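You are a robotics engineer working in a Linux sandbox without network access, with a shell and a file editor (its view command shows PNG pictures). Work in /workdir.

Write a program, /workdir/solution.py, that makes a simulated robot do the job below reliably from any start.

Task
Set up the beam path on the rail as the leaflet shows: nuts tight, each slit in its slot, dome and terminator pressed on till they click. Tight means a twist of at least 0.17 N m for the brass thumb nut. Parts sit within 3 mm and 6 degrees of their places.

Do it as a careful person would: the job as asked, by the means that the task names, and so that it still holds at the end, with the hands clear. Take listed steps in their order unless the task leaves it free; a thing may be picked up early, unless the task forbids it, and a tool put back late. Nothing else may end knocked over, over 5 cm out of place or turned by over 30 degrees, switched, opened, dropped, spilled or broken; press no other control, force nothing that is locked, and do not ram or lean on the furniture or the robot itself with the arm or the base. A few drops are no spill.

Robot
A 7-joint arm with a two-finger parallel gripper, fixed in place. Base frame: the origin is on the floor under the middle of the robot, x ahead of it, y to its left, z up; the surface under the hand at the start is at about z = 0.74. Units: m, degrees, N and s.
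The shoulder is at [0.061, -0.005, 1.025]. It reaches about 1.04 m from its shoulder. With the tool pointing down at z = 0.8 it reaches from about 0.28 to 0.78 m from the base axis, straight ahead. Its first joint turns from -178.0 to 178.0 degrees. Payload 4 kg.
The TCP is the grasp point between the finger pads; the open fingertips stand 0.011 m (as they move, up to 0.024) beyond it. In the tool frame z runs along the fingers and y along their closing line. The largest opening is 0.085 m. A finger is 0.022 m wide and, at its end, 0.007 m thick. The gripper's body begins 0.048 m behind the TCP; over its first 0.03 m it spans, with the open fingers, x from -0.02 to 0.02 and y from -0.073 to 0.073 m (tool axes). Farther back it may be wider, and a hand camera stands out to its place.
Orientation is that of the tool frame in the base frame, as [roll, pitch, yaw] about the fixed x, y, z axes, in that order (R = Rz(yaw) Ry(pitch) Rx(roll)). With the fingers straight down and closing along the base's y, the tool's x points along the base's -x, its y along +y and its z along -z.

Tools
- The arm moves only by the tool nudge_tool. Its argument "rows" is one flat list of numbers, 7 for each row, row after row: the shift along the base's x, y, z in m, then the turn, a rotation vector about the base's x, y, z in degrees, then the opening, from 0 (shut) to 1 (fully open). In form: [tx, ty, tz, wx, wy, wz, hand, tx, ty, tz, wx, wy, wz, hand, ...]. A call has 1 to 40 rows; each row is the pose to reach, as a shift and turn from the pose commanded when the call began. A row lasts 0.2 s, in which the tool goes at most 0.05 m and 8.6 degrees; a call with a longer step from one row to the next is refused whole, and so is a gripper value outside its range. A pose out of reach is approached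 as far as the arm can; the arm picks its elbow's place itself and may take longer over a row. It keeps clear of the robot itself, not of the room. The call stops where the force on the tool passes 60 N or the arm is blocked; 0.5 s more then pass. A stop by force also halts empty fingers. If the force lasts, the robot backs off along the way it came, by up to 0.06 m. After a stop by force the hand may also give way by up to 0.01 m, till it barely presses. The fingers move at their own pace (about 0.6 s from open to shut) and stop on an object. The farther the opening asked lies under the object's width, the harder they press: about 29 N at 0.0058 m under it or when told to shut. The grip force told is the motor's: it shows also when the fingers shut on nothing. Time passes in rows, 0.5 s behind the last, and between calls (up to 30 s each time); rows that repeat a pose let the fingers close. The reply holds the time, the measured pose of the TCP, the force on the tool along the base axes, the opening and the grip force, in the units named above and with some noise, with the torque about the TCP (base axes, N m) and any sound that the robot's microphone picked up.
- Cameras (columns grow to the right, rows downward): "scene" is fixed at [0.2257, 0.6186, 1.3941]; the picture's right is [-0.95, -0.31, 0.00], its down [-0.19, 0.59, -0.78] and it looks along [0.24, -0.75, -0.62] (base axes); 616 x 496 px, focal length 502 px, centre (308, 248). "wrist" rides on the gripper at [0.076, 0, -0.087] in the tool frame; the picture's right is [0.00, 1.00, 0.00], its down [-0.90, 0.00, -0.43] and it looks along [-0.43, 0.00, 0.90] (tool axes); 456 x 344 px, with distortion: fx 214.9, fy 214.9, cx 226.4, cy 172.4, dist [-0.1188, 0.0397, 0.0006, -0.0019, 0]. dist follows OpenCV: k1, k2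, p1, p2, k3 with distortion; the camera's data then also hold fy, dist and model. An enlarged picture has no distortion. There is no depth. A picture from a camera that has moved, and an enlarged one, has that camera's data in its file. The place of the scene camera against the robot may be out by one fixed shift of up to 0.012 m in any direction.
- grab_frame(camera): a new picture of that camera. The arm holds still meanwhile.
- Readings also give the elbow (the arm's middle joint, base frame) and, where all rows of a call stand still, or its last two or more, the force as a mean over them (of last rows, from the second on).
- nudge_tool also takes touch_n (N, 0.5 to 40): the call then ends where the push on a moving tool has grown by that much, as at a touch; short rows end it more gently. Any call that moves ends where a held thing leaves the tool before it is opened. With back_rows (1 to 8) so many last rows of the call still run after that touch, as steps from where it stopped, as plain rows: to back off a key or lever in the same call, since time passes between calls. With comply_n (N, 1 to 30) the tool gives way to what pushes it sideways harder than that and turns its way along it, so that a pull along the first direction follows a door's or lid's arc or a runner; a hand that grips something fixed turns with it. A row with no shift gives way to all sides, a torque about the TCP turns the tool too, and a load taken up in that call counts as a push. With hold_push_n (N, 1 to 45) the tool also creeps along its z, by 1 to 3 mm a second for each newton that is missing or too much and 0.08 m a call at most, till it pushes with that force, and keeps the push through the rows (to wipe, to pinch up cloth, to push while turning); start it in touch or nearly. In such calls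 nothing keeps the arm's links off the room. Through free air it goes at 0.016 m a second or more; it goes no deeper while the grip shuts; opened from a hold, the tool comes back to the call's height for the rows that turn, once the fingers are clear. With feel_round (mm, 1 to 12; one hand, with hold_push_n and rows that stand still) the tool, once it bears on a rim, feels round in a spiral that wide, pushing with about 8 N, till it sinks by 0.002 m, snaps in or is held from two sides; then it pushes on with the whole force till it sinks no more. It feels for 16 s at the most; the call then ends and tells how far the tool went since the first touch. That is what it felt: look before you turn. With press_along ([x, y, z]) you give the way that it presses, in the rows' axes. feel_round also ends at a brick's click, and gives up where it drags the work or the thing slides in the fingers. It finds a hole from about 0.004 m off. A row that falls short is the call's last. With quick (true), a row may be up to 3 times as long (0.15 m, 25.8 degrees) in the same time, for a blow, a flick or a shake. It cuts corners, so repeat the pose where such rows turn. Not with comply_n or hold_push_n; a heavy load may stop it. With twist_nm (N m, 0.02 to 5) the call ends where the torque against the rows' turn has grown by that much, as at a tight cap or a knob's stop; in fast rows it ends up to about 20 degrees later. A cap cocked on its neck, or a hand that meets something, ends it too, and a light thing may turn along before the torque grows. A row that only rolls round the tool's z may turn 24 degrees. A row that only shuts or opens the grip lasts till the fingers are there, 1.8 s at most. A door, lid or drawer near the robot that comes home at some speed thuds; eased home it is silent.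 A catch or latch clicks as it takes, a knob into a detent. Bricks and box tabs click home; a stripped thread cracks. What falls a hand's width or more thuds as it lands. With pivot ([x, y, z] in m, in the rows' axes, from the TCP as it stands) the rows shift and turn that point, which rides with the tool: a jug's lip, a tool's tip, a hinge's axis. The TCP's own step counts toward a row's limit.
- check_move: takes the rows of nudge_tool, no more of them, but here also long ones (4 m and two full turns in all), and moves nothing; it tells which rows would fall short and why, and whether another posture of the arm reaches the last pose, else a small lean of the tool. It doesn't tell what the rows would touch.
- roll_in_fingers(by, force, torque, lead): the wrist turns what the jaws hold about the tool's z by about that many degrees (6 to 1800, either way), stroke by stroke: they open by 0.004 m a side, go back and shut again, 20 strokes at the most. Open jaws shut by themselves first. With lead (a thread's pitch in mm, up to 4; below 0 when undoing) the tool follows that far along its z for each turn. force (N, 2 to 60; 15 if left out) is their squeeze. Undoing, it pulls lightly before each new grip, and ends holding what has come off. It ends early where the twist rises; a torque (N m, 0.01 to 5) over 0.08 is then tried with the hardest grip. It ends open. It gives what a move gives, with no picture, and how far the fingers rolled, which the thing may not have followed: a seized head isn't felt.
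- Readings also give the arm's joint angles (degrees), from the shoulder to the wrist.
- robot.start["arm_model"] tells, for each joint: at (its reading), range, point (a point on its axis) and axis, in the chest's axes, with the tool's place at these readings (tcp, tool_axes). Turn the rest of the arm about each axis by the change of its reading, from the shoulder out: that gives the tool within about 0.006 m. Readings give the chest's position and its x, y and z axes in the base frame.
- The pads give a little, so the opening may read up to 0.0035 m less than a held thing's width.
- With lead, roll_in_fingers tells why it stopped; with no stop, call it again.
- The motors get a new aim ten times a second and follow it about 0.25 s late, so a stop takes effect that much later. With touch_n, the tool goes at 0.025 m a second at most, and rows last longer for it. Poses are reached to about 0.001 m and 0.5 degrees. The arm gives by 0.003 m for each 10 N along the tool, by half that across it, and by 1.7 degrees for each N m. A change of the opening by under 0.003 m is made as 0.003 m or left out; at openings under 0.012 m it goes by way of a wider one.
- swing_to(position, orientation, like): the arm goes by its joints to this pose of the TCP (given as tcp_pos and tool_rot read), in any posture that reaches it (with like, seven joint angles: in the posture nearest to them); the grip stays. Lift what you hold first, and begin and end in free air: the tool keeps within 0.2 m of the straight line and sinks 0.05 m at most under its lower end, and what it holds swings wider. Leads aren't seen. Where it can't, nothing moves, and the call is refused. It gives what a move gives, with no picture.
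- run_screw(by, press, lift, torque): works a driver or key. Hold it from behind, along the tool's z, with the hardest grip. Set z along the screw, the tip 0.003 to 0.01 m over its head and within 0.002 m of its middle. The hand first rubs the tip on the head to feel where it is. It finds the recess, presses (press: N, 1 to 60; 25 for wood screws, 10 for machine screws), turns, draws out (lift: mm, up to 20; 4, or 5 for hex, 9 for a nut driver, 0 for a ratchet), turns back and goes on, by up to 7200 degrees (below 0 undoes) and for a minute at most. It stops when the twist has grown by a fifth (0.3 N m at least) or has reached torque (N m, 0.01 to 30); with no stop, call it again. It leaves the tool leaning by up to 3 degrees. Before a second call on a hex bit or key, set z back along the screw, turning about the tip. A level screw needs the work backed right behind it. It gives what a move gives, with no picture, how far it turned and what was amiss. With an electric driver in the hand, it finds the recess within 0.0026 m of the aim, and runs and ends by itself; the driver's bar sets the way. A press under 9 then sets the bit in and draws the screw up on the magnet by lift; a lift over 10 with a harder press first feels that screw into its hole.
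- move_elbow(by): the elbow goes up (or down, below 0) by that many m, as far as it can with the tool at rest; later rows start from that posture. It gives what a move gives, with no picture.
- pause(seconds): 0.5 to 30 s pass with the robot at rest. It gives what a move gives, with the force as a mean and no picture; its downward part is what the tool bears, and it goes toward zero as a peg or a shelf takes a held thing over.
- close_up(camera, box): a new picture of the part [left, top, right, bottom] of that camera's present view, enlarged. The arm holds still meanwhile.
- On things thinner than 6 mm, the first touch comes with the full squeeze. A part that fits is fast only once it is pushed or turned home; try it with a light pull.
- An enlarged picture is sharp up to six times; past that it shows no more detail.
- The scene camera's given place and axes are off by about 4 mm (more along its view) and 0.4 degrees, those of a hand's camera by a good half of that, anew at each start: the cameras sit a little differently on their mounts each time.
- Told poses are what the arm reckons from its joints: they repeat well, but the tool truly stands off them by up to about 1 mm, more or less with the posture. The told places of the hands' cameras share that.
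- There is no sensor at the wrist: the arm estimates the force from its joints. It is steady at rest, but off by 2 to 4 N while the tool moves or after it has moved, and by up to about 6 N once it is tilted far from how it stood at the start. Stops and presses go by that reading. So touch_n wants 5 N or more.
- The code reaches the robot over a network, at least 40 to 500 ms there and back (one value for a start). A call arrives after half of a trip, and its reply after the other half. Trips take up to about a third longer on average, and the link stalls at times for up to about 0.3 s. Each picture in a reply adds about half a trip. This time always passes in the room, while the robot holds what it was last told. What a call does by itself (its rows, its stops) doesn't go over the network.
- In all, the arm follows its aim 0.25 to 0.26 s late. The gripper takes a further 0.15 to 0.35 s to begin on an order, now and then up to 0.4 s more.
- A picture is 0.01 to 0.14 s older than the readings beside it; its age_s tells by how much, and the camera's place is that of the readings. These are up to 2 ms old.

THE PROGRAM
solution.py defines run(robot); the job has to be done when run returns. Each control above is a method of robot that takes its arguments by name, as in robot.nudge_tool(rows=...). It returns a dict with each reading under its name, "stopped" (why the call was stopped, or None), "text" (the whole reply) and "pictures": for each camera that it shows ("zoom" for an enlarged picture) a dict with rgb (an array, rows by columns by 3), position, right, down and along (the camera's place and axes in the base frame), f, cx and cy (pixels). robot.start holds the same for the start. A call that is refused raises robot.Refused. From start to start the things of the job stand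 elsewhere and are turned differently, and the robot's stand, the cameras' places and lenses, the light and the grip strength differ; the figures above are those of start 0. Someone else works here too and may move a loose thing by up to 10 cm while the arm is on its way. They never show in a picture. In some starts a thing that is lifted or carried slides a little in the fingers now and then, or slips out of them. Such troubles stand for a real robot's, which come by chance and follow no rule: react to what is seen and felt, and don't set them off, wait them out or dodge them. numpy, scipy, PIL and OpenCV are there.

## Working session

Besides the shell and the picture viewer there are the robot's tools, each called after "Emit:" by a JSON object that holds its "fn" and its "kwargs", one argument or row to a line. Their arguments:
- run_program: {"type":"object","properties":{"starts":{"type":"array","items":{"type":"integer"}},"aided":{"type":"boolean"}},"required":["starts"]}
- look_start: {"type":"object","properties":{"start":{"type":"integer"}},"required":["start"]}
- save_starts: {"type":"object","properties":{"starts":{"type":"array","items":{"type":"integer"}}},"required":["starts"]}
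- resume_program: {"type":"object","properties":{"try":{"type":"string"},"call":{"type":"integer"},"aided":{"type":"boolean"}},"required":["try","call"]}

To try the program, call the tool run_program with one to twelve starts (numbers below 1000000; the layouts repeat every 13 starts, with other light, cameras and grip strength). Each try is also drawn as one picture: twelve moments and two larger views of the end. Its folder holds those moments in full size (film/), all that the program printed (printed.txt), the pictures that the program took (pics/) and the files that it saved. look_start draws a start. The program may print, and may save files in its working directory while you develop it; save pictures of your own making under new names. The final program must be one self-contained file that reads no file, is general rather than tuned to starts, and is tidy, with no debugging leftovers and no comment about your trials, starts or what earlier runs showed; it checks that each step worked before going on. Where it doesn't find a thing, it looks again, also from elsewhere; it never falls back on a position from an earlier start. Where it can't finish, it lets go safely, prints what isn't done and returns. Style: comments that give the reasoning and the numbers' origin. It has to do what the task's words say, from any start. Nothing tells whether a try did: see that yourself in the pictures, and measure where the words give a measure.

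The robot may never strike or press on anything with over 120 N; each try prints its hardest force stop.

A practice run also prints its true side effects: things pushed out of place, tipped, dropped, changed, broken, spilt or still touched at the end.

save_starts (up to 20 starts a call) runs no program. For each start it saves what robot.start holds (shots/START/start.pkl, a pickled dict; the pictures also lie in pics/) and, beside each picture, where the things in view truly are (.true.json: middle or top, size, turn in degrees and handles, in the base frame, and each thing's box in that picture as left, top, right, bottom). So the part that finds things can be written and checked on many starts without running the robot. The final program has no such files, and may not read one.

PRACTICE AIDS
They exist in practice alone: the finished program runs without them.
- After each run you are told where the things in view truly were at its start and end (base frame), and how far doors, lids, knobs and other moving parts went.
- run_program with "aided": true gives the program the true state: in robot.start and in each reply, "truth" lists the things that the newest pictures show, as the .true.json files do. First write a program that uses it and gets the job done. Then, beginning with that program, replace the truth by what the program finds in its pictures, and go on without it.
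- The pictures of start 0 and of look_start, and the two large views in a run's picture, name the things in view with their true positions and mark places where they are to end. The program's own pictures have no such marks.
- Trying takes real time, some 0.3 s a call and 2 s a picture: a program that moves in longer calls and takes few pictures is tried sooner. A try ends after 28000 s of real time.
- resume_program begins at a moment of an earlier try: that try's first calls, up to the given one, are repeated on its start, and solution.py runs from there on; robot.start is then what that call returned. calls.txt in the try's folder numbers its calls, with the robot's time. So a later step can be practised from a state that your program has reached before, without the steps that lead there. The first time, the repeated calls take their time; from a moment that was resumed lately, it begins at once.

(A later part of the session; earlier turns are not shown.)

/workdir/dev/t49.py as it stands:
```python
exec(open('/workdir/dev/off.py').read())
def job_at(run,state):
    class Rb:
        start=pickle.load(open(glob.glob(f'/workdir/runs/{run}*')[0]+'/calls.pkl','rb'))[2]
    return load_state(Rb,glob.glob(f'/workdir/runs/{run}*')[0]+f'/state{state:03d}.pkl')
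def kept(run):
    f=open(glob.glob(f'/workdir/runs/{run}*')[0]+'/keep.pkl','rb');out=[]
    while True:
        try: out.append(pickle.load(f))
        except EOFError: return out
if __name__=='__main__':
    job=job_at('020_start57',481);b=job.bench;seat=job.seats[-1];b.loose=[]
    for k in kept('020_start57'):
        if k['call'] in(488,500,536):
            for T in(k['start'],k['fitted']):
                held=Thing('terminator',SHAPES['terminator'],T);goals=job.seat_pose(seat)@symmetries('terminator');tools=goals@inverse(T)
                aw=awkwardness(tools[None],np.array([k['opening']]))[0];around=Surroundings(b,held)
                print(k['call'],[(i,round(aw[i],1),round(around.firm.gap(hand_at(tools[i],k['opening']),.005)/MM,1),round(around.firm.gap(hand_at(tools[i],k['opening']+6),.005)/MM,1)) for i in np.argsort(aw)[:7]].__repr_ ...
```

```bash
cd /workdir && ls dev | head -150 && wc -l dev/src/*.py && cat dev/t68.py
```

```text
bench
build.py
colours.pkl
dev.py
dims2.pkl
drop
drops.py
dry.py
ed.py
found0.pkl
found1.pkl
found10.pkl
found11.pkl
found12.pkl
found2.pkl
found3.pkl
found4.pkl
found5.pkl
found6.pkl
found7.pkl
found8.pkl
found9.pkl
full.py
j1.py
lay.py
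mini.py
mkbench.py
mkdrop.py
mkdrop2.py
mont.py
off.py
pm.py
prof1.py
quick.py
src
src_v0
src_v1
src_v2
src_v3
src_v4
src_v5
src_v6
src_v7
sumlog.py
t1.pkl
t1.py
t10.py
t11.py
t12.py
t13.py
t14.py
t1b.pkl
t1b.py
t1c.pkl
t1c.py
t2.pkl
t2.py
t20.py
t21.py
t22.py
t23.py
t24.py
t25.py
t26.py
t27.py
t3.py
t30.py
t31.py
t32.py
t33.py
t34.py
t35.py
t36.py
t37.py
t38.py
t39.py
t4.pkl
t4.py
t40.py
t41.py
t42.py
t43.py
t44.py
t45.py
t46.py
t47.py
t48.py
t49.py
t4b.pkl
t5.py
t50.py
t51.py
t52.py
t53.py
t54.py
t55.py
t56.py
t57.py
t58.py
t59.py
t6.py
t60.py
t61.py
t62.py
t63.py
t64.py
t65.py
t66.py
t67.py
t68.py
t69.py
t7.py
t8.py
t9.py
x1.py
x2.py
x_close.py
x_collect.py
x_survey.py
x_sweep.py
   331 dev/src/a_geom.py
   141 dev/src/b_models.py
   359 dev/src/c_view.py
   398 dev/src/d_find.py
   315 dev/src/e_arm.py
   353 dev/src/f_world.py
   202 dev/src/g_plan.py
   474 dev/src/h_job.py
  2573 total
# every rest of every kind, on the bench: how many parks till it can go to its seat?
__name__='x';exec(open('/workdir/dev/t49.py').read())
run,kinds=sys.argv[1],sys.argv[2].split(',')
states=sorted(int(f[-7:-4]) for f in glob.glob(f'/workdir/runs/{run}*/state*.pkl'))
rng=np.random.default_rng(0)
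for kind in kinds:
    for st in states:
        job=job_at(run,st);seat=next(s for s in job.seats if s.part is None)
        if seat.kind==kind: break
    else: print('no state',kind);continue
    b=job.bench;b.reconsider=lambda *a:[];b.loose=[t for t in b.loose if t.name!=kind];keep_=list(b.loose);out=[]
    for rest,tip in rests(kind)[int(os.environ.get('FROM',0)):]:
      for rep in range(2):
        spots=list(itertools.islice(b.free_spots(b.rail.centre),4));t=Thing(kind,SHAPES[kind],flat_pose(*spots[rng.integers(4)],rng.uniform(0,360))@rest);t.likeness=.6
        b.loose=keep_+[t];trace=[];job.set_aside=[];t0=time.time()
        for n in range(6):
            try: thing,plan,direct=job.choose(seat)
            except Trouble as e: trace.append('NONE');break
            trace.append(round(float(plan.cost),1))
            if direct: break
            held=thing.at(inverse(plan.grasp)@plan.skew) ; b.loose.remove(thing)
            p=plan_putting(held,plan.width,around=Surroundings(b,thing),**job.parking(thing));thing.T=p.goal;b.loose.append(thing)
        else: trace.append('LOOP')
        out.append(trace)
      print(run,kind,rest[2,:3].round(2),round(tip),out[-2:],'%.0fs'%(time.time()-t0),flush=True)
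```

```bash
cd /workdir && cat dev/src/g_plan.py
```

```text
# ------------------------------------------------------------------ planning grasps

def pinches(kind):
    """Where the pads can hold a part: the axis they close along, from where to where, a cost for a poor place,
    and the flat faces there as (from, to) along each of the two other axes, all in mm.
    The poor places only serve to get a part out of a corner."""
    if kind in WINDOWS:
        plate, cap = (8, 8) if kind == "orange" else (2, 4.5)
        return [(1, -15, 15, 0, [(1 - cap, cap - 1, 33, 45), (0.5 - plate, plate - 0.5, 1, 32)]),
                (0, -cap, cap, 0, [(-14, 14, 1 if kind == "orange" else 33, 45)]), (2, 0, 46, 2, [(-plate, plate, -14, 14)])]
    foot = (0, -13, 13, 6, [(-69, -35, 1, 7)])
    holder = [(1, -22, 22, 0, [(-14, 14, 20, 48)]), (1, -22, 22, 2, [(-46, 46, 20, 48)]), (2, 0, 48, 4, [(-12, 12, -21, 21)]), foot]
    return {"silver": holder, "teal": holder,
            "stage": [(0, -23.7, 23.7, 0, [(-2, 2, 19.5, 29)]), (1, -23.7, 23.7, 3, [(-2, 2, 19.5, 29)]),
                      (0, -8.8, 8.8, 4, [(40, 56, 10, 27)]), foot],
            "detector": [(1, -23, 23, 0, [(-14, 14, 30, 59)]), (0, -20.5, 25.8, 2, [(-14, 14, 30, 57)]), foot],
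            "screen": [(0, -5, 5, 0, [(-4, 4, 26, 49)]), (2, 0, 50, 3, [(-4, 4, -4, 4)]), (0, -1.4, 1.4, 4, [(-55, -20, 34, 48)]),
                       (0, -1.4, 1.4, 4, [(-61, -50, 34, 48)]), (0, -5, 5, 4, [(-4, 4, 1, 14)]), (1, -5, 5, 2, [(-4, 4, 18, 33)])],
            "nut": [(1, -12.4, 12.4, 0, [(-1, 1, 5.5, 15)]), (2, 0, 15, 2, [(-6, 6, -6, 6)])],
            "powder": [(1, -17.5, 17.5, 0, [(-1.5, 1.5, 0.5, 13.5)])],       # never by its face, which holds the powder
            "dome": [(1, -12.4, 12.4, 0, [(-1, 1, 0.5, 15.5)]), (2, 0, 24.4, 3, [(-3, 3, -3, 3)])],
            "terminator": [(1, -7.6, 7.6, 0, [(-1, 1, 7.5, 24)]), (2, 0, 25.8, 2, [(-3, 3, -3, 3)]),
                           (1, -3.9, 3.9, 3, [(-1, 1, 0.5, 6.5)])]}[kind]


@functools.cache
def grasps(kind):
    """Tool poses in a part's frame that hold it, with their widths (mm) and a cost for a poor hold."""
    tools, widths, costs, shape = [], [], [], SHAPES[kind]
    for axis, low, high, poor, faces in pinches(kind):
        closing, (first, second), width = np.eye(3)[axis], np.delete(np.eye(3), axis, 0), round(high - low, 1)
        face = np.array([u * first + v * second for u0, u1, v0, v1 in faces
                         for u in np.linspace(u0, u1, round(u1 - u0) + 1) for v in np.linspace(v0, v1, round(v1 - v0) + 1)])
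        hand, body = hand_shape(round(width) + 6), np.vstack([shape.points, shape.skin])
        for lean in [0] if shape.round and axis == 2 else range(-165, 181, 15):
            z = turn(closing, lean) @ -second
            x, along = np.cross(closing, z), face @ z
            for depth, aside in itertools.product((3, 4.5, 6, 7.5, 9, 11, 14, 18), (0, -4, 4, -7, 7, -10, 10, -13, 13)):
                tip = along.min() + depth
                middle = (face[along <= (tip if lean else np.inf)] @ x).mean() + aside
                held = face[(along <= tip) & (np.abs(face @ x - middle) <= 10.5)]
                # What keeps the part from swinging between the pads is how far the held patch spreads.
                spread = np.sqrt(held.var(0).sum()) if len(held) > 6 else 0
                tool = pose(((tip - fingertip(width)) * z + middle * x + (low + high) / 2 * closing) * MM, np.c_[x, closing, z])
                if spread > 1.5 and tip < along.max() + 9 and hand.gap(apply(inverse(tool), body), MM) >= MM:
                    for side in (0, 180) if len(symmetries(kind)) == 1 or axis == 2 else (0,):
                        tools.append(tool @ flat_pose(0, 0, 0, side))
                        widths.append(width)
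                        # The camera sees little of a part that is pinched across a thin side.
                        costs.append(poor + 6 / spread + 4 / max(tip - (held @ z).min(), 1) + (aside / 8) ** 2 * 0.5 + min(abs(lean) / 45, 2) * 0.5 + (width < 12))
    return np.array(tools), np.array(widths), np.array(costs)


def awkwardness(tools, widths):
    """A cost for tool poses (grasps by copies) from the arm's strain and the hand's lean; infinite into the table,
    where the arm could not draw back along the fingers and straight up, and where the wrist would be close to flipping over."""
    lean = angle_between(tools[..., :3, 2], -UP)
    cost = np.where(lean < 66, (lean / 40) ** 2, np.inf)
    for width in np.unique(widths):
        rows, columns = np.nonzero(np.isfinite(cost) & (widths == width)[:, None])
        some = tools[rows, columns]
        lowest = (some[:, 2, :3] @ hand_shape(round(width)).corners.T).min(1, initial=np.inf) + some[:, 2, 3]
        ways_out = np.stack([some, backed(some, 0.06), shifted(some, 0.06 * UP)])
        joints = posture(ways_out)[0]
        steady = np.isfinite(strain(ways_out, 165)) & (np.abs(joints[..., 4]) < np.where(joints[..., 5] > 5, 90, 30))
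        cost[rows, columns] += np.where(steady.all(0) & (lowest > TABLE + 0.6 * MM), strain(some), np.inf)
    return cost


class Surroundings:
    """Clearance costs: fingers may all but graze what is heavy, and keep farther from what is loose."""

    def __init__(self, bench, part, least=1.0, least_firm=0.6):
        self.firm = Room(t for t in bench.room(part).things if t not in bench.loose)
        self.loose = Room(t for t in bench.loose if t is not part)
        self.least, self.least_firm, self.failed = least, least_firm, bench.failed_grasps
        self.checked = {}                       # the same poses at a seat come up for each way that a part might be parked

    def sifted(self, tools, widths, costs):
        """The costs of tool poses (grasps by copies), made infinite where the fingertips alone have no room."""
        for width in np.unique(widths):
            rows, columns = np.nonzero(np.isfinite(costs) & (widths == width)[:, None])
            tips = [(x, side * (width / 2 + y), fingertip(width + 6)) for x in (-11, -4, 4, 11) for y in (3, 10) for side in (1, -1)]
            points = apply_each(tools[rows, columns], np.multiply(tips, MM)).reshape(-1, 3)
            for room, least in ((self.firm, self.least_firm), (self.loose, self.least)) if len(rows) else ():
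                for thing in itertools.compress(room.things, np.linalg.norm(room.centres - points.mean(0), axis=1) < room.radii + 0.08):
                    blocked = (thing.shape.gaps(thing.local(points), MM) < min(least, 0.6) * MM).reshape(len(rows), -1).any(1)
                    costs[rows[blocked], columns[blocked]] = np.inf
        return costs

    def cost(self, poses):
        """The cost of the hand's passing through some (tool pose, opening)."""
        key = tuple((tool.tobytes(), opening) for tool, opening in poses)
        if key not in self.checked:
            firm, loose = 2.0, 4.0
            for hand in itertools.starmap(hand_at, poses):
                if firm > self.least_firm and loose >= self.least:
                    firm = self.firm.gap(hand, firm * MM) / MM
                    loose = self.loose.gap(hand, loose * MM) / MM if firm > self.least_firm else loose
            self.checked[key] = 0.3 * (2 - firm) ** 2 + 0.15 * (4 - loose) ** 2 if firm > self.least_firm and loose >= self.least else np.inf
        return self.checked[key]

    def taking(self, tool, width):
        """The cost of coming in along the fingers to a grasp, and the opening to do it with."""
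        shut = self.cost([(tool, width)])
        for spare, cost in ((12, 0), (6, 0.7)) if np.isfinite(shut) else ():
            cost += self.cost([(backed(tool, back), width + spare) for back in (0, 0.012, 0.03, 0.055)])
            if np.isfinite(cost):
                again = sum(np.linalg.norm((T - tool)[:3, 3]) < 0.012 and abs(T[:3, 1] @ tool[:3, 1]) > 0.9 for T in self.failed)
                return max(cost, shut) + 2 * again ** 2, width + spare
        return np.inf, None

    def putting(self, tool, width, shorts):
        """The cost of coming down to a pose and leaving it open, with the opening and how far short (m) to stop.
        Clearance counts more than in taking, as the part will lie in the fingers up to a millimetre off the plan."""
        for short, (spare, cost) in itertools.product(shorts, ((10, 0), (6, 0.3))):
            cost += 3 * self.cost([(shifted(tool, (short + rise) * MM * UP), width + wider)
                                   for rise, wider in ((0, 0), (0, spare), (15, spare), (40, spare))])
            if np.isfinite(cost):
                return cost + 0.2 * short, (width + spare, short * MM)
        return np.inf, None


TOPPLES = 20                                # the cost of setting a part down where it can't stay, or can't be taken on
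Taking = collections.namedtuple("Taking", "cost grasp skew width opening")      # grasp: the tool in the part's frame
Putting = collections.namedtuple("Putting", "goal opening short")


def cheapest(check, poses, rough, limit=np.inf):
    """(cost, index, details) of the best pose under a limit. The rough costs are lower bounds, so the
    slow check is only needed till no pose that is left can do better."""
    found = None
    for k in np.argsort(rough):
        if rough[k] >= limit:
            break
        cost, details = check(poses[k])
        if rough[k] + cost < limit:
            limit, found = rough[k] + cost, (rough[k] + cost, k, details)
    return found


def plan_putting(held, width, goals, around, shorts, goal_costs=0.0):
    """The cheapest of the goals for a part as it is held, or None. The part may be let go some mm
    short of its goal (shorts) where it then slides home by itself."""
    tools = goals @ inverse(held.T)
    put = cheapest(lambda tool: around.putting(tool, width, shorts), tools, awkwardness(tools[None], np.array([width]))[0] + goal_costs)
    return put and Putting(goals[put[1]], *put[2])


def plan_taking(thing, goals, around, shorts, goal_costs=0.0, straight=False, skew=0):
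    """The cheapest grasp that is free both where the part lies and at one of the goals, or None.
    The hand may come in skewed by some degrees; the closing pads then turn the part square."""
    (tools, widths, costs), skew = grasps(thing.name), flat_pose(0, 0, 0, skew)
    if straight:
        kept = (tools[:, 2, 2] < -0.999) & (np.abs(tools[:, :2, 3]).max(1) < 0.1 * MM)
        tools, widths, costs = tools[kept], widths[kept], costs[kept]
    copies = symmetries(thing.name)
    picks = (thing.T @ copies)[None] @ (tools @ skew)[:, None]
    pick_costs = around.sifted(picks, widths, awkwardness(picks, widths))
    kept = np.isfinite(pick_costs).any(1)
    tools, widths, costs, picks, pick_costs = (column[kept] for column in (tools, widths, costs, picks, pick_costs))
    places = goals[None] @ tools[:, None]
    place_costs = awkwardness(places, widths) + goal_costs
    best, limit, bounds = None, np.inf, costs + pick_costs.min(1) + place_costs.min(1)
    for g in np.argsort(bounds):
        if bounds[g] >= limit:
            break
        take = cheapest(lambda tool: around.taking(tool, widths[g]), picks[g], pick_costs[g], limit - costs[g] - place_costs[g].min())
        put = take and cheapest(lambda tool: around.putting(tool, widths[g], shorts), places[g], place_costs[g], limit - costs[g] - take[0])
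        if put:
            best = Taking(costs[g] + put[0] + take[0], copies[take[1]] @ tools[g] @ skew, skew, widths[g], take[2])
            limit = best.cost - 0.15        # a gain smaller than this isn't worth the search
    return best


def level_roll(thing):
    """Turn a round part's frame about its axis till its y lies level, as the pads best close that way."""
    z = thing.T[:3, 2]
    if thing.shape.round and abs(z[2]) < 0.99:
        y = unit(np.cross(UP, z))
        thing.T = pose(thing.T[:3, 3], np.c_[np.cross(y, z), y, z])


def lying_on(thing, others):
    """The loose things that a straight lift of this one would carry along or throw over."""
    def overlap(other, rise):
        return -other.shape.gaps(other.local(apply(thing.T, thing.shape.probes) + rise * MM * UP), 0).min()

    return [o for o in others if o is not thing and np.linalg.norm(o.centre - thing.centre) < o.shape.radius + thing.shape.radius
            and o.centre[2] > thing.centre[2] and max(overlap(o, rise) for rise in (3, 6, 10, 15, 20)) > overlap(o, 0) + 1.8 * MM]


def parked(thing, spot):
    """A part in each of the ways that it can rest on a spot, with a cost where it may topple; and last, just as it lies."""
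    R = thing.T[:3, :3]
    as_it_lies = pose(-np.r_[(R @ thing.shape.centre)[:2], (thing.shape.corners @ R[2]).min()], R)
    for rest, tipping in rests(thing.name) + [(as_it_lies, 0)]:
        for yaw in range(0, 360, 360 if thing.shape.round and abs(rest[2, 2]) > 0.99 else 30):
            part = thing.at(flat_pose(*spot, yaw) @ rest)
            level_roll(part)
            yield part, TOPPLES if not tipping else 6 * (tipping < 5 and not thing.shape.round)      # a slit on its 4 mm edge
```

```bash
cd /workdir && cat dev/src/h_job.py
```

```text
# ------------------------------------------------------------------ the job

CLICKING = ("dome", "terminator")
# A nut seats after 6.1 turns of 1 mm, and the pads then slip on it at about 0.3 N m. The torque that it is
# tested with lies over the 0.17 N m asked for, and under what a weak grip can still pass on.
NUT_WIDTH, NUT_PITCH, NUT_DEGREES, NUT_TORQUE = 24.8, 1.0, 2250, 0.2


class Seat:
    """Where a part belongs: a place (mm) on its host, how far above that it first can touch, and how far
    short of it the part may be let go."""

    def __init__(self, kind, host, place, entry, shorts=(0,)):
        self.kind, self.host, self.T = kind, host, pose(np.multiply(place, MM))
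        self.entry, self.shorts = entry * MM, shorts
        self.part, self.fast = None, False      # fast: screwed tight, or clicked home

    def __str__(self):
        return f"the {self.kind} part on the {self.host}"


def seats():
    """The leaflet's steps 2 to 7, in its order."""
    slots = [("silver", x) for x in SLOTS] + [("teal", -x) for x in SLOTS[::-1]]
    colours = "orange", "red", "yellow", "blue", "green", "white", "purple", "orange"
    return ([Seat(kind, "rail", (x, 0, 0), 16.6) for kind, x in STATIONS.items()]
            + [Seat("nut", kind, (0, STUD_Y, FOOT), 8.6) for kind in STATIONS]
            + [Seat(colour, host, (x, 0, 20.4), 27.6, (0, 3, 6, 10, 14)) for colour, (host, x) in zip(colours, slots)]
            + [Seat("powder", "stage", (0, 0, 24.6), 4.4, (0, 1.5)), Seat("dome", "rail", (LAMP_X, 0, 70.5), 15.5),
               Seat("screen", "stage", (0, SOCKET_Y, 10), 17, (0, 2, 5, 8)), Seat("terminator", "detector", (0, 0, 64.5), 5.5)])


class Job:
    def __init__(self, robot):
        self.arm = Arm(robot)
        self.bench, self.seats = Bench(self.arm), seats()
        self.eyes, self.rail_lost = self.bench.eyes, False
        self.set_aside = []                     # parts as they lay when they could not go straight to their seats

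    # -- seats

    def host(self, seat):
        """The mounted carrier that a seat lies in, if any. The studs belong to the rail."""
        return next((t for t in self.bench.mounted if t.name == seat.host and seat.kind != "nut"), None)

    def seat_pose(self, seat):
        host = self.host(seat)
        return (host.T if host else self.bench.rail.T @ pose((STATIONS.get(seat.host, 0) * MM, 0, 0))) @ seat.T

    def nearest_pose(self, seat, T):
        """Of the poses in which a part may sit in a seat, the one nearest to T."""
        goal = self.seat_pose(seat)
        if SHAPES[seat.kind].round:
            return pose(goal[:3, 3], rotation_between(T[:3, 2], goal[:3, 2]) @ T[:3, :3])
        return min(goal @ symmetries(seat.kind), key=lambda other: apart(other, T)[1])

    def sits(self, seat, part, raised=0.0):
        """Whether a part is in its seat, or up to so far above it, within what the task allows."""
        goal = self.nearest_pose(seat, part.T)
        x, y, z = apply(part.T, part.shape.centre) - apply(goal, part.shape.centre)
        log("    sits?", seat.kind, mm([x, y, z]), apart(goal, part.T)[1]) if math.hypot(x, y) < 0.01 else None  # dev
        return part.name == seat.kind and math.hypot(x, y) < 2.6 * MM and abs(z) < 2.6 * MM + raised and apart(goal, part.T)[1] < 6

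    def resting_in(self, seat):
        """The loose part that lies in a seat, or on it waiting to be fastened."""
        raised = seat.entry if seat.kind == "nut" else 2 * MM if seat.kind in CLICKING else 0
        return next((t for t in self.bench.loose if t.name == seat.kind and self.sits(seat, t, raised)), None)

    # -- choosing

    def plan_for(self, seat, part, around):
        """How to take a part so that it can go into a seat at once, or None. A nut is turned by the wrist's own axis."""
        return plan_taking(part, self.seat_pose(seat) @ symmetries(seat.kind), around, seat.shorts, straight=seat.kind == "nut")

    def parking(self, thing):
        """Poses in which a part can be set down on bare bench, and the cost of taking it on from each to its seat."""
        seat = min((s for s in self.seats if s.kind == thing.name), key=lambda s: s.part is not None)
        around, copies, goals, costs = Surroundings(self.bench, thing), symmetries(thing.name), [], []
        for spot in itertools.islice(self.bench.free_spots(thing.centre), 2):
            for part, risk in parked(thing, spot):
                onward = risk < TOPPLES and self.plan_for(seat, part, around)
                # If it takes more than one new grasp, lay it in a way that it has not lain in yet, and the more upright the better.
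                tried = sum(((t.T @ copies)[:, 2, :3] @ part.T[2, :3]).max() > 0.96 for t in self.set_aside if t.name == part.name)
                goals += list(part.T @ copies)
                costs += [risk + (onward.cost if onward else TOPPLES + 12 * tried + 3 * (1 - part.T[2, 2]))] * len(copies)
        return {"goals": np.array(goals), "shorts": (0, 1.5), "goal_costs": np.array(costs)}

    def choose(self, seat):
        """What to take next for a seat and how, and whether it can go there at once. What has fallen on the rail comes first."""
        bench = self.bench
        for thing in bench.loose:
            level_roll(thing)
        waiting = [self.resting_in(other) for other in self.seats]
        strays, own = [t for t in bench.loose if bench.on_rail(t) and t not in waiting], [t for t in bench.loose if t.name == seat.kind]
        choice = (strays and self.choose_among(seat, strays)) or (own != strays and self.choose_among(seat, own))
        if not choice:
            bench.phantoms += bench.reconsider(own[0], SURE)
            raise Trouble(f"there is no way to take the {seat.kind} part")
        return choice

    def choose_among(self, seat, parts):
        """One of some parts that can go straight to a seat; else one to be set down for a better grasp, or a neighbour in the way."""
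        bench = self.bench
        free = [t for t in parts if not lying_on(t, bench.loose)]
        plans = [(t, self.plan_for(seat, t, Surroundings(bench, t))) for t in free if t.name == seat.kind]
        plans = [(thing, plan, True) for thing, plan in plans if plan]
        if plans:
            return min(plans, key=lambda choice: choice[1].cost + 3 * (choice[0].likeness < SURE))
        gaps = {t: min(t.distance(apply(part.T, part.shape.probes)).min() for part in parts) for t in bench.loose if t not in parts}
        neighbours = sorted((t for t in gaps if gaps[t] < 0.025), key=lambda t: (bool(lying_on(t, bench.loose)), gaps[t]))
        parking = functools.cache(self.parking)
        # In a corner the hand may have to come in skewed or to graze its sides, and in a heap to nudge a neighbour aside.
        for least, least_firm, skew in ((1, 0.6, 0), (1, 0.6, 12), (-1.5, 0.6, 0), (-4, 0.6, 0), (-4, 0.6, 12), (-4, 0.6, 22),
                                        (-4, -0.8, 0), (-4, -0.8, 12), (-4, -0.8, 32)):
            for thing in free + neighbours + [t for t in parts if t not in free]:
                around = Surroundings(bench, thing, least, least_firm)
                plans = [plan_taking(thing, around=around, skew=s, **parking(thing)) for s in {skew, -skew}]
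                if any(plans):
                    self.set_aside.append(thing.at(thing.T))
                    return thing, min(filter(None, plans), key=lambda plan: plan.cost), False
        return None

    # -- taking

    def grasp(self, thing, plan):
        """Look at a part once more from just above, and close the fingers on it."""
        arm, bench, before = self.arm, self.bench, thing.T
        log("take", thing.name, "cost", plan.cost, "lean in part", round(angle_between(plan.grasp[:3, 2], -UP)), "lean", round(angle_between((thing.T @ plan.grasp)[:3, 2], -UP)), "tip", mm(backed(plan.grasp, -fingertip(plan.width) * MM)[:3, 3]), plan.width, plan.opening)  # dev
        bench.failed_grasps.append(thing.T @ plan.grasp)        # till it has proved itself
        arm.travel(backed(thing.T @ plan.grasp, 0.055), bench.room(), plan.opening)
        if not bench.confirm(thing, [self.eyes.close(thing.centre, 3.2 * thing.shape.radius + 0.02)]):
            bench.forget(thing)
            raise Trouble(f"the {thing.name} part is not as it was")
        if np.linalg.norm(thing.centre - thing.at(before).centre) > 3 * MM or apart(before, thing.T)[1] > 7:
            bench.inspect(thing)
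            raise Trouble(f"the {thing.name} part has shifted")
        grasp = thing.T @ plan.grasp
        bench.forget(thing)
        arm.line(backed(grasp, 0.045))
        touched = arm.feel(grasp, step=2 * MM)
        log("  at grasp: touched", touched, mm(arm.tool[:3, 3] - grasp[:3, 3]), apart(arm.tool, grasp)[1], "joints", arm.joints, "force", arm.force)  # dev
        if touched and apart(arm.tool, grasp)[0] > 2 * MM:
            self.back_out(plan.opening, f"the fingers met something on their way to the {thing.name} part")
        held = thing.at(plan.skew @ inverse(arm.tool) @ thing.T)
        arm.fingers(0)
        log("  width", arm.opening, "of", plan.width, "force", arm.force)  # dev
        if not plan.width - 2.5 < arm.opening < plan.width + 1.5:
            bench.phantoms.append(thing)
            self.back_out(max(plan.opening, arm.opening + 6), f"the fingers did not close properly on the {thing.name} part")
        arm.held, arm.grip = held, arm.opening
        held.likeness = self.fit_held()
        bench.failed_grasps.pop()

    def back_out(self, opening, why):
        self.arm.held = None
        self.arm.fingers(opening)
        self.arm.withdraw(-0.055 * self.arm.aim[:3, 2])
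        raise Trouble(why)

    def take(self, thing, plan):
        self.grasp(thing, plan)
        grasp = self.arm.aim
        if self.arm.feel(shifted(grasp, 0.022 * UP), 15, 3 * MM):       # the heaviest part weighs under 5 N
            self.bench.failed_grasps.append(grasp)
            self.bench.phantoms.append(thing)
            self.arm.feel(grasp)
            self.back_out(plan.opening, f"the {thing.name} part is caught")

    def fit_held(self):
        """Measure how the part lies in the fingers; gives the share of its edges that bear this out. The pads square
        it up, but it can slide and swing between them, which shows in the edges that lie level in the picture."""
        arm, stayed, slid = self.arm, self.arm.load, self.arm.load
        view = self.eyes.close(stayed.centre, 2.2 * stayed.shape.radius + 0.02)
        pads, others = backed(arm.tool, -0.016), neighbours_of(stayed, self.bench.things())
        fit([Tether(stayed, (1, 0.8, 1), (1, 1.5, 1.5), pads)], [view], (1.0, 0.6, 0.4), others, most=300)
        refit(Tether(slid, (2, 0.7, 2), (0.8, 5, 1.2), pads), [view], others, 300)
        supports = {load: edge_support(load, [view], others, 0.4 * MM, view.T[:3, 1])[0] for load in (stayed, slid)}
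        load = slid if supports[slid] > supports[stayed] + 0.07 else stayed        # one picture leaves some play along its rays
        log("  held", load.name, "support %.2f %.2f" % tuple(supports.values()), "SLID" * (load is slid), "change in tool", mm((load.centre - arm.load.centre) @ arm.tool[:3, :3]), Rotation.from_matrix(arm.tool[:3, :3].T @ load.T[:3, :3] @ arm.held.T[:3, :3].T).as_rotvec(degrees=True).round(1))  # dev
        snap("held %s %.2f" % (load.name, supports[load]), view, [load], others); keep("held", view, arm.tool, arm.held, load, others, arm.opening)  # dev
        arm.held.T = inverse(arm.tool) @ load.T
        return supports[load]

    # -- putting

    def over(self, goal, rise):
        """The tool pose that holds the part so far above a goal."""
        return shifted(goal @ inverse(self.arm.held.T), rise * UP)

    def release(self):
        """From here on the held part counts as lying where it is."""
        part, self.arm.held = self.arm.load, None
        part.likeness = SURE
        self.bench.loose.append(part)
        return part

    def let_go(self, opening):
        part = self.release()
        self.arm.fingers(opening)
        self.arm.withdraw(0.05 * UP)
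        return part

    def park(self):
        """Set the held part down on bare bench."""
        arm, bench = self.arm, self.bench
        plan = plan_putting(arm.held, arm.grip, around=Surroundings(bench, arm.load), **self.parking(arm.load))
        if plan is None:                    # as it is held it rests in no known way, so it may topple
            lowest = min(apply(body.T, body.shape.corners)[:, 2].min() for body in (arm.load, arm.hand))
            plan = Putting(shifted(arm.load.T, next(bench.free_spots(arm.load.centre)) - np.r_[arm.load.centre[:2], lowest]), arm.grip + 10, 0)
        arm.travel(self.over(plan.goal, 0.025), bench.room())
        arm.feel(self.over(plan.goal, plan.short or -2.5 * MM), 6, 1.2 * MM)
        log("  parked at", mm(arm.load.T[:3, 3] - plan.goal[:3, 3]), arm.force)  # dev
        part = self.let_go(plan.opening)
        part.T = plan.goal
        if not bench.confirm(part, [self.eyes.close(part.centre, 3.2 * part.shape.radius + 0.02)]):
            bench.inspect(part)

    def look_at_seat(self, seat, width):
        """Measure the held part and its seat afresh; gives the pose that the part is to take."""
        arm, bench, host = self.arm, self.bench, self.host(seat)
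        if self.fit_held() < 0.55 * arm.held.likeness:
            raise Trouble(f"the {seat.kind} part has slid too far in the fingers")
        view = self.eyes.close((arm.load.T + shifted(self.seat_pose(seat), seat.entry * UP))[:3, 3] / 2, width)
        if not bench.refit_rail([view], [arm.load]):
            self.rail_lost = True
            raise Trouble("the rail is not where it was")
        if host:                            # a carrier has a millimetre of play on its stud and pin
            fit([Tether(host, (0.4, 0.4, 0.1), (0.1, 0.1, 0.4))], [view], (0.7, 0.45), bench.things() + [arm.load])
        snap("over", view, [arm.load, bench.rail] + bench.mounted)  # dev
        return self.nearest_pose(seat, arm.load.T)

    def insert(self, seat):
        """Bring the held part over its seat, line it up by pictures, and lower it till it is in.
        Gives the opening to leave it with."""
        arm, bench = self.arm, self.bench

        def lowered():
            """A touch higher up than the part may be let go is a touch on the seat's rim. A nut only goes on the stud's tip."""
            touched = arm.feel(self.over(goal, plan.short or -0.007), 8, 1.2 * MM)
            if not touched and not plan.short:
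                self.rail_lost = True
                raise Trouble(f"nothing was felt where the {seat.kind} part should have come to rest")
            log("  touched", touched, "off seat", mm((arm.load.T - goal)[:3, 3] @ bench.rail.T[:3, :3]), "force", arm.force, arm.heard)  # dev
            return not touched or (arm.load.T - goal)[2, 3] < (0.0105 if seat.kind == "nut" else max(plan.short + 0.004, seat.shorts[-1] * MM))

        # The hand is drawn half a millimetre too large, and that room may be used up if the part lies off the plan.
        plan = next(filter(None, (plan_putting(arm.held, arm.grip, self.seat_pose(seat) @ symmetries(seat.kind),
                                               Surroundings(bench, arm.load, 0, least), seat.shorts) for least in (0.3, -0.4))), None)
        if plan is None:
            raise Trouble(f"the {seat.kind} part can't be put in as it is held")
        # The first look is from above the tube's lamp, the highest thing on the rail, in case the rail was moved.
        high = self.over(plan.goal, max(bench.rail.T[2, 3] + 0.1 - plan.goal[2, 3], seat.entry + 0.02))
        arm.travel(high if np.isfinite(strain(high, 165)) else self.over(plan.goal, 0.055), bench.room())
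        goal = self.look_at_seat(seat, 0.22)
        for _ in range(2):
            arm.line(self.over(goal, seat.entry + 0.008))
            goal = self.look_at_seat(seat, 2.4 * arm.held.shape.radius + 0.06)
            arm.line(self.over(goal, seat.entry + 0.003))
            log("  lined up", mm((arm.load.T - goal)[:3, 3] @ bench.rail.T[:3, :3]), "joints", arm.joints, "force", arm.force)  # dev
            if lowered():
                return plan.opening
            arm.feel_round()
            log("  felt round", arm.text.split("]]")[-1].replace("\n", " ; "))  # dev
            if lowered():
                return plan.opening
            arm.withdraw((self.over(goal, seat.entry + 0.008) - arm.tool)[2, 3] * UP)
        raise Trouble(f"the {seat.kind} part does not go in")

    # -- fastening

    def screw_down(self, seat):
        """Run the held nut down its stud in strokes, tighten it and leave it. Tells whether it got tight."""
        arm, start = self.arm, self.arm.aim
        seated, room = self.over(self.nearest_pose(seat, arm.load.T), 0), self.bench.room()
        height, opening = max((start - seated)[2, 3], 0), NUT_WIDTH + 7

        def reach(way):
            """How far the hand may roll: next to the detector its knuckles leave some 55 degrees in all."""
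            for angle in range(5, 80, 5):
                tool = seated @ flat_pose(0, 0, 0, way * angle)
                if min(room.gap(hand_at(tool, w), MM) for w in (NUT_WIDTH, opening)) < MM or np.isinf(strain(tool, 160)):
                    return way * (angle - 5)
            return way * 75

        def rolled(first, last):
            """Rows of at most 24 degrees from one angle to another, both included, as deep as the nut has got."""
            tool = shifted(start, -min(turned / 360 * NUT_PITCH * MM, height) * UP)
            return [tool @ flat_pose(0, 0, 0, a) for a in np.linspace(first, last, math.ceil(abs(last - first) / 23.5) + 1)]

        def strokes(first, count):
            """Turn the nut on, open, go back and shut again."""
            forth, back = rolled(first, high), rolled(high, low)
            arm.follow((forth + back[:1] + back + back[-1:]) * count, ([0] * (len(forth) + 1) + [opening] * len(back) + [0]) * count)
            log("  turned", turned, "width", arm.opening, "force", arm.force, arm.stopped)  # dev
            if arm.stopped or abs(arm.opening - NUT_WIDTH) > 2:
                self.bench.forget(nut)
                self.back_out(opening, "the nut did not take the thread")
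            return count * max(high - first - 2, 0)         # the pads lose 2 degrees in taking up the load

        low, high = reach(-1), reach(1)
        log("  sector", low, high, "height", mm(height))  # dev
        if high - low < 20:
            raise Trouble("there is no room to turn the nut")
        nut, turned, tight = self.release(), 0, False
        to_go = min(NUT_DEGREES, height / (NUT_PITCH * MM) * 360)
        turned += strokes(0, 1)
        while not tight and turned < to_go + 900:
            turned += strokes(low, int(np.clip(math.ceil((to_go - turned) / (high - low)), 1, 2 if high - low > 70 else 4)))
            if turned >= to_go:
                # The twist reading wanders as the wrist turns, so only a stop that comes at once counts.
                reply = arm.call("roll_in_fingers", by=20, lead=NUT_PITCH, torque=NUT_TORQUE)
                log("  roll", turned, arm.text.split("]]")[-1].replace("\n", " ; "), heading((inverse(start) @ arm.tool)[:3, 0]))  # dev
                arm.aim, arm.asked = arm.tool, arm.opening
                tight = "torque" in (arm.stopped or "") and reply.get("fingers rolled", 0) < 9
                if not tight:
                    arm.move(leg(arm.aim, rolled(low, low)[0], 0.01, 8, eased=False))
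                    arm.fingers(0)
        arm.withdraw(0.05 * UP)
        return nut, tight

    def press_held(self, seat):
        """Press the held part on till it clicks, with no more than the pads can pass on (some 28 N)."""
        for newtons in (16, 24):
            if "snap" not in self.arm.heard:
                self.arm.feel(shifted(self.arm.aim, -0.02 * UP), newtons, 1 * MM)
                log("  pressed", newtons, self.arm.heard, mm((self.arm.load.T - self.seat_pose(seat))[:3, 3]))  # dev
        return "snap" in self.arm.heard

    def press_on_top(self, part):
        """Press a part home with the shut fingertips, as hard as the stiffest push fits need (45 N)."""
        arm, room = self.arm, self.bench.room(part)
        top = part.centre + (part.shape.high - part.shape.centre)[2] * UP
        tools = np.array([pose(top + fingertip(0) * MM * UP, leaning((0, 0, 0), yaw)) for yaw in range(0, 360, 15)])
        best = cheapest(lambda tool: (0 if room.gap(hand_at(tool, 0), 0.005) >= 0.005 else np.inf, None), tools, strain(tools))
        if best is None:
            raise Trouble(f"the top of the {part.name} part is out of reach")
        arm.travel(backed(tools[best[1]], 0.03), self.bench.room(), 0)
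        if not arm.feel(backed(tools[best[1]], -0.008), 6):
            arm.withdraw(0.05 * UP)
            self.bench.forget(part)
            raise Trouble(f"the {part.name} part was not felt")
        for newtons in (30, 45):
            if "snap" not in arm.heard:
                arm.follow([arm.aim] * 12, hold_push_n=newtons)
                log("  pressed on top", newtons, arm.force, arm.heard, arm.stopped)  # dev
        arm.withdraw(0.06 * UP)

    # -- the steps

    def check(self, seat, part):
        """Look whether a part that was let go sits in its seat; if one picture leaves a doubt, from all sides."""
        bench = self.bench
        part.T = self.nearest_pose(seat, part.T)
        view = self.eyes.close(part.centre, 2.4 * part.shape.radius + 0.06)
        bench.refit_rail([view])
        part.T = goal = self.nearest_pose(seat, part.T)
        if not (bench.confirm(part, [view], (0.7, 0.7, 1.5)) and self.sits(seat, part, -0.6 * MM)):
            part.T = goal
            bench.inspect(part, anew=False)

    def adopt(self, seat):
        """Count the part that sits in a seat as mounted, if it is as fast as it has to be."""
        part = self.resting_in(seat)
        if part and self.sits(seat, part) and (seat.fast or seat.kind not in ("nut",) + CLICKING):
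            self.bench.loose.remove(part)
            self.bench.mounted.append(part)
            seat.part = part

    def work_on(self, seat):
        """One go at a seat: it gets the part in, or fastens it, or moves something aside, or finds the part."""
        arm, bench = self.arm, self.bench
        if arm.held:
            self.park()
        if self.rail_lost:
            bench.find_rail()
            self.rail_lost = False
        if all(t.name != seat.kind for t in bench.loose) and not bench.hunt(seat.kind):
            raise Stuck(f"the {seat.kind} part is nowhere to be seen")
        bench.catch_up()
        self.adopt(seat)
        if seat.part or all(t.name != seat.kind for t in bench.loose):
            return
        part, arm.heard = self.resting_in(seat), ""
        if part is None:
            thing, plan, direct = self.choose(seat)
            self.take(thing, plan)
            if not direct:
                return self.park()
            opening, seat.fast = self.insert(seat), False
            if seat.kind in CLICKING:
                seat.fast = self.press_held(seat)
            if seat.kind != "nut":
                part = self.let_go(opening)
        elif seat.kind == "nut":
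            plan = self.plan_for(seat, part, Surroundings(bench, part))
            if plan is None:
                raise Trouble("the nut on its stud can't be reached")
            self.grasp(part, plan)
        else:
            self.press_on_top(part)
            seat.fast = True
        if seat.kind == "nut":
            part, seat.fast = self.screw_down(seat)
        self.check(seat, part)

    def fill(self, seat):
        for _ in range(20):
            self.adopt(seat)
            if seat.part:
                return
            save_state(self, seat.kind) if not self.arm.held else None  # dev
            try:
                self.work_on(seat)
            except Trouble as trouble:
                print(f"Trying again: {trouble}.")
                log("TROUBLE", trouble)  # dev
                if isinstance(trouble, Slipped):
                    self.bench.forget(trouble.load)
        self.adopt(seat)
        if seat.part is None:
            raise Stuck(f"{seat} could not be mounted")

    def review(self):
        """Look the whole rail over. What later work has put out of its seat counts as loose again."""
        bench = self.bench
        views = bench.scan(bench.rail.centre, 0.2, [apply(bench.rail.T, (x, -0.015, 0.04)) for x in (-0.14, -0.03, 0.08, 0.17)])
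        bench.refit_rail(views)
        for seat in self.seats[len(STATIONS):]:         # the carriers are held by their nuts
            part = seat.part
            if not (bench.confirm(part, closest_views(views, part.centre, part.shape.radius)) and self.sits(seat, part)):
                log("REVIEW doubts", seat)  # dev
                bench.mounted.remove(part)
                bench.loose.append(part)
                seat.part = None
                bench.inspect(part, anew=False)
                self.adopt(seat)

    def do(self):
        for tries_left in (2, 1, 0):
            try:
                self.bench.survey()
                break
            except Trouble as trouble:
                if not tries_left:
                    raise Stuck(trouble) from None
        for _ in range(3):
            for seat in self.seats:
                self.fill(seat)
            self.review()
            if all(seat.part for seat in self.seats):
                return

    def stand_clear(self):
        """Put down whatever is held, and lift the open hand away."""
        arm = self.arm
        if arm.held:
            self.park()
        arm.withdraw(max(TABLE + 0.22 - arm.tool[2, 3], 0.01) * UP)
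        arm.fingers(WIDE_OPEN)


def run(robot):
    job = Job(robot)
    for stage in (job.do, job.stand_clear):
        try:
            stage()
        except (Trouble, Stuck) as reason:
            print(f"Stopped: {reason}.")
    for seat in job.seats:
        if seat.part is None:
            print(f"Not done: {seat}.")
    if all(seat.part for seat in job.seats):
        print("The beam path is set up.")
```

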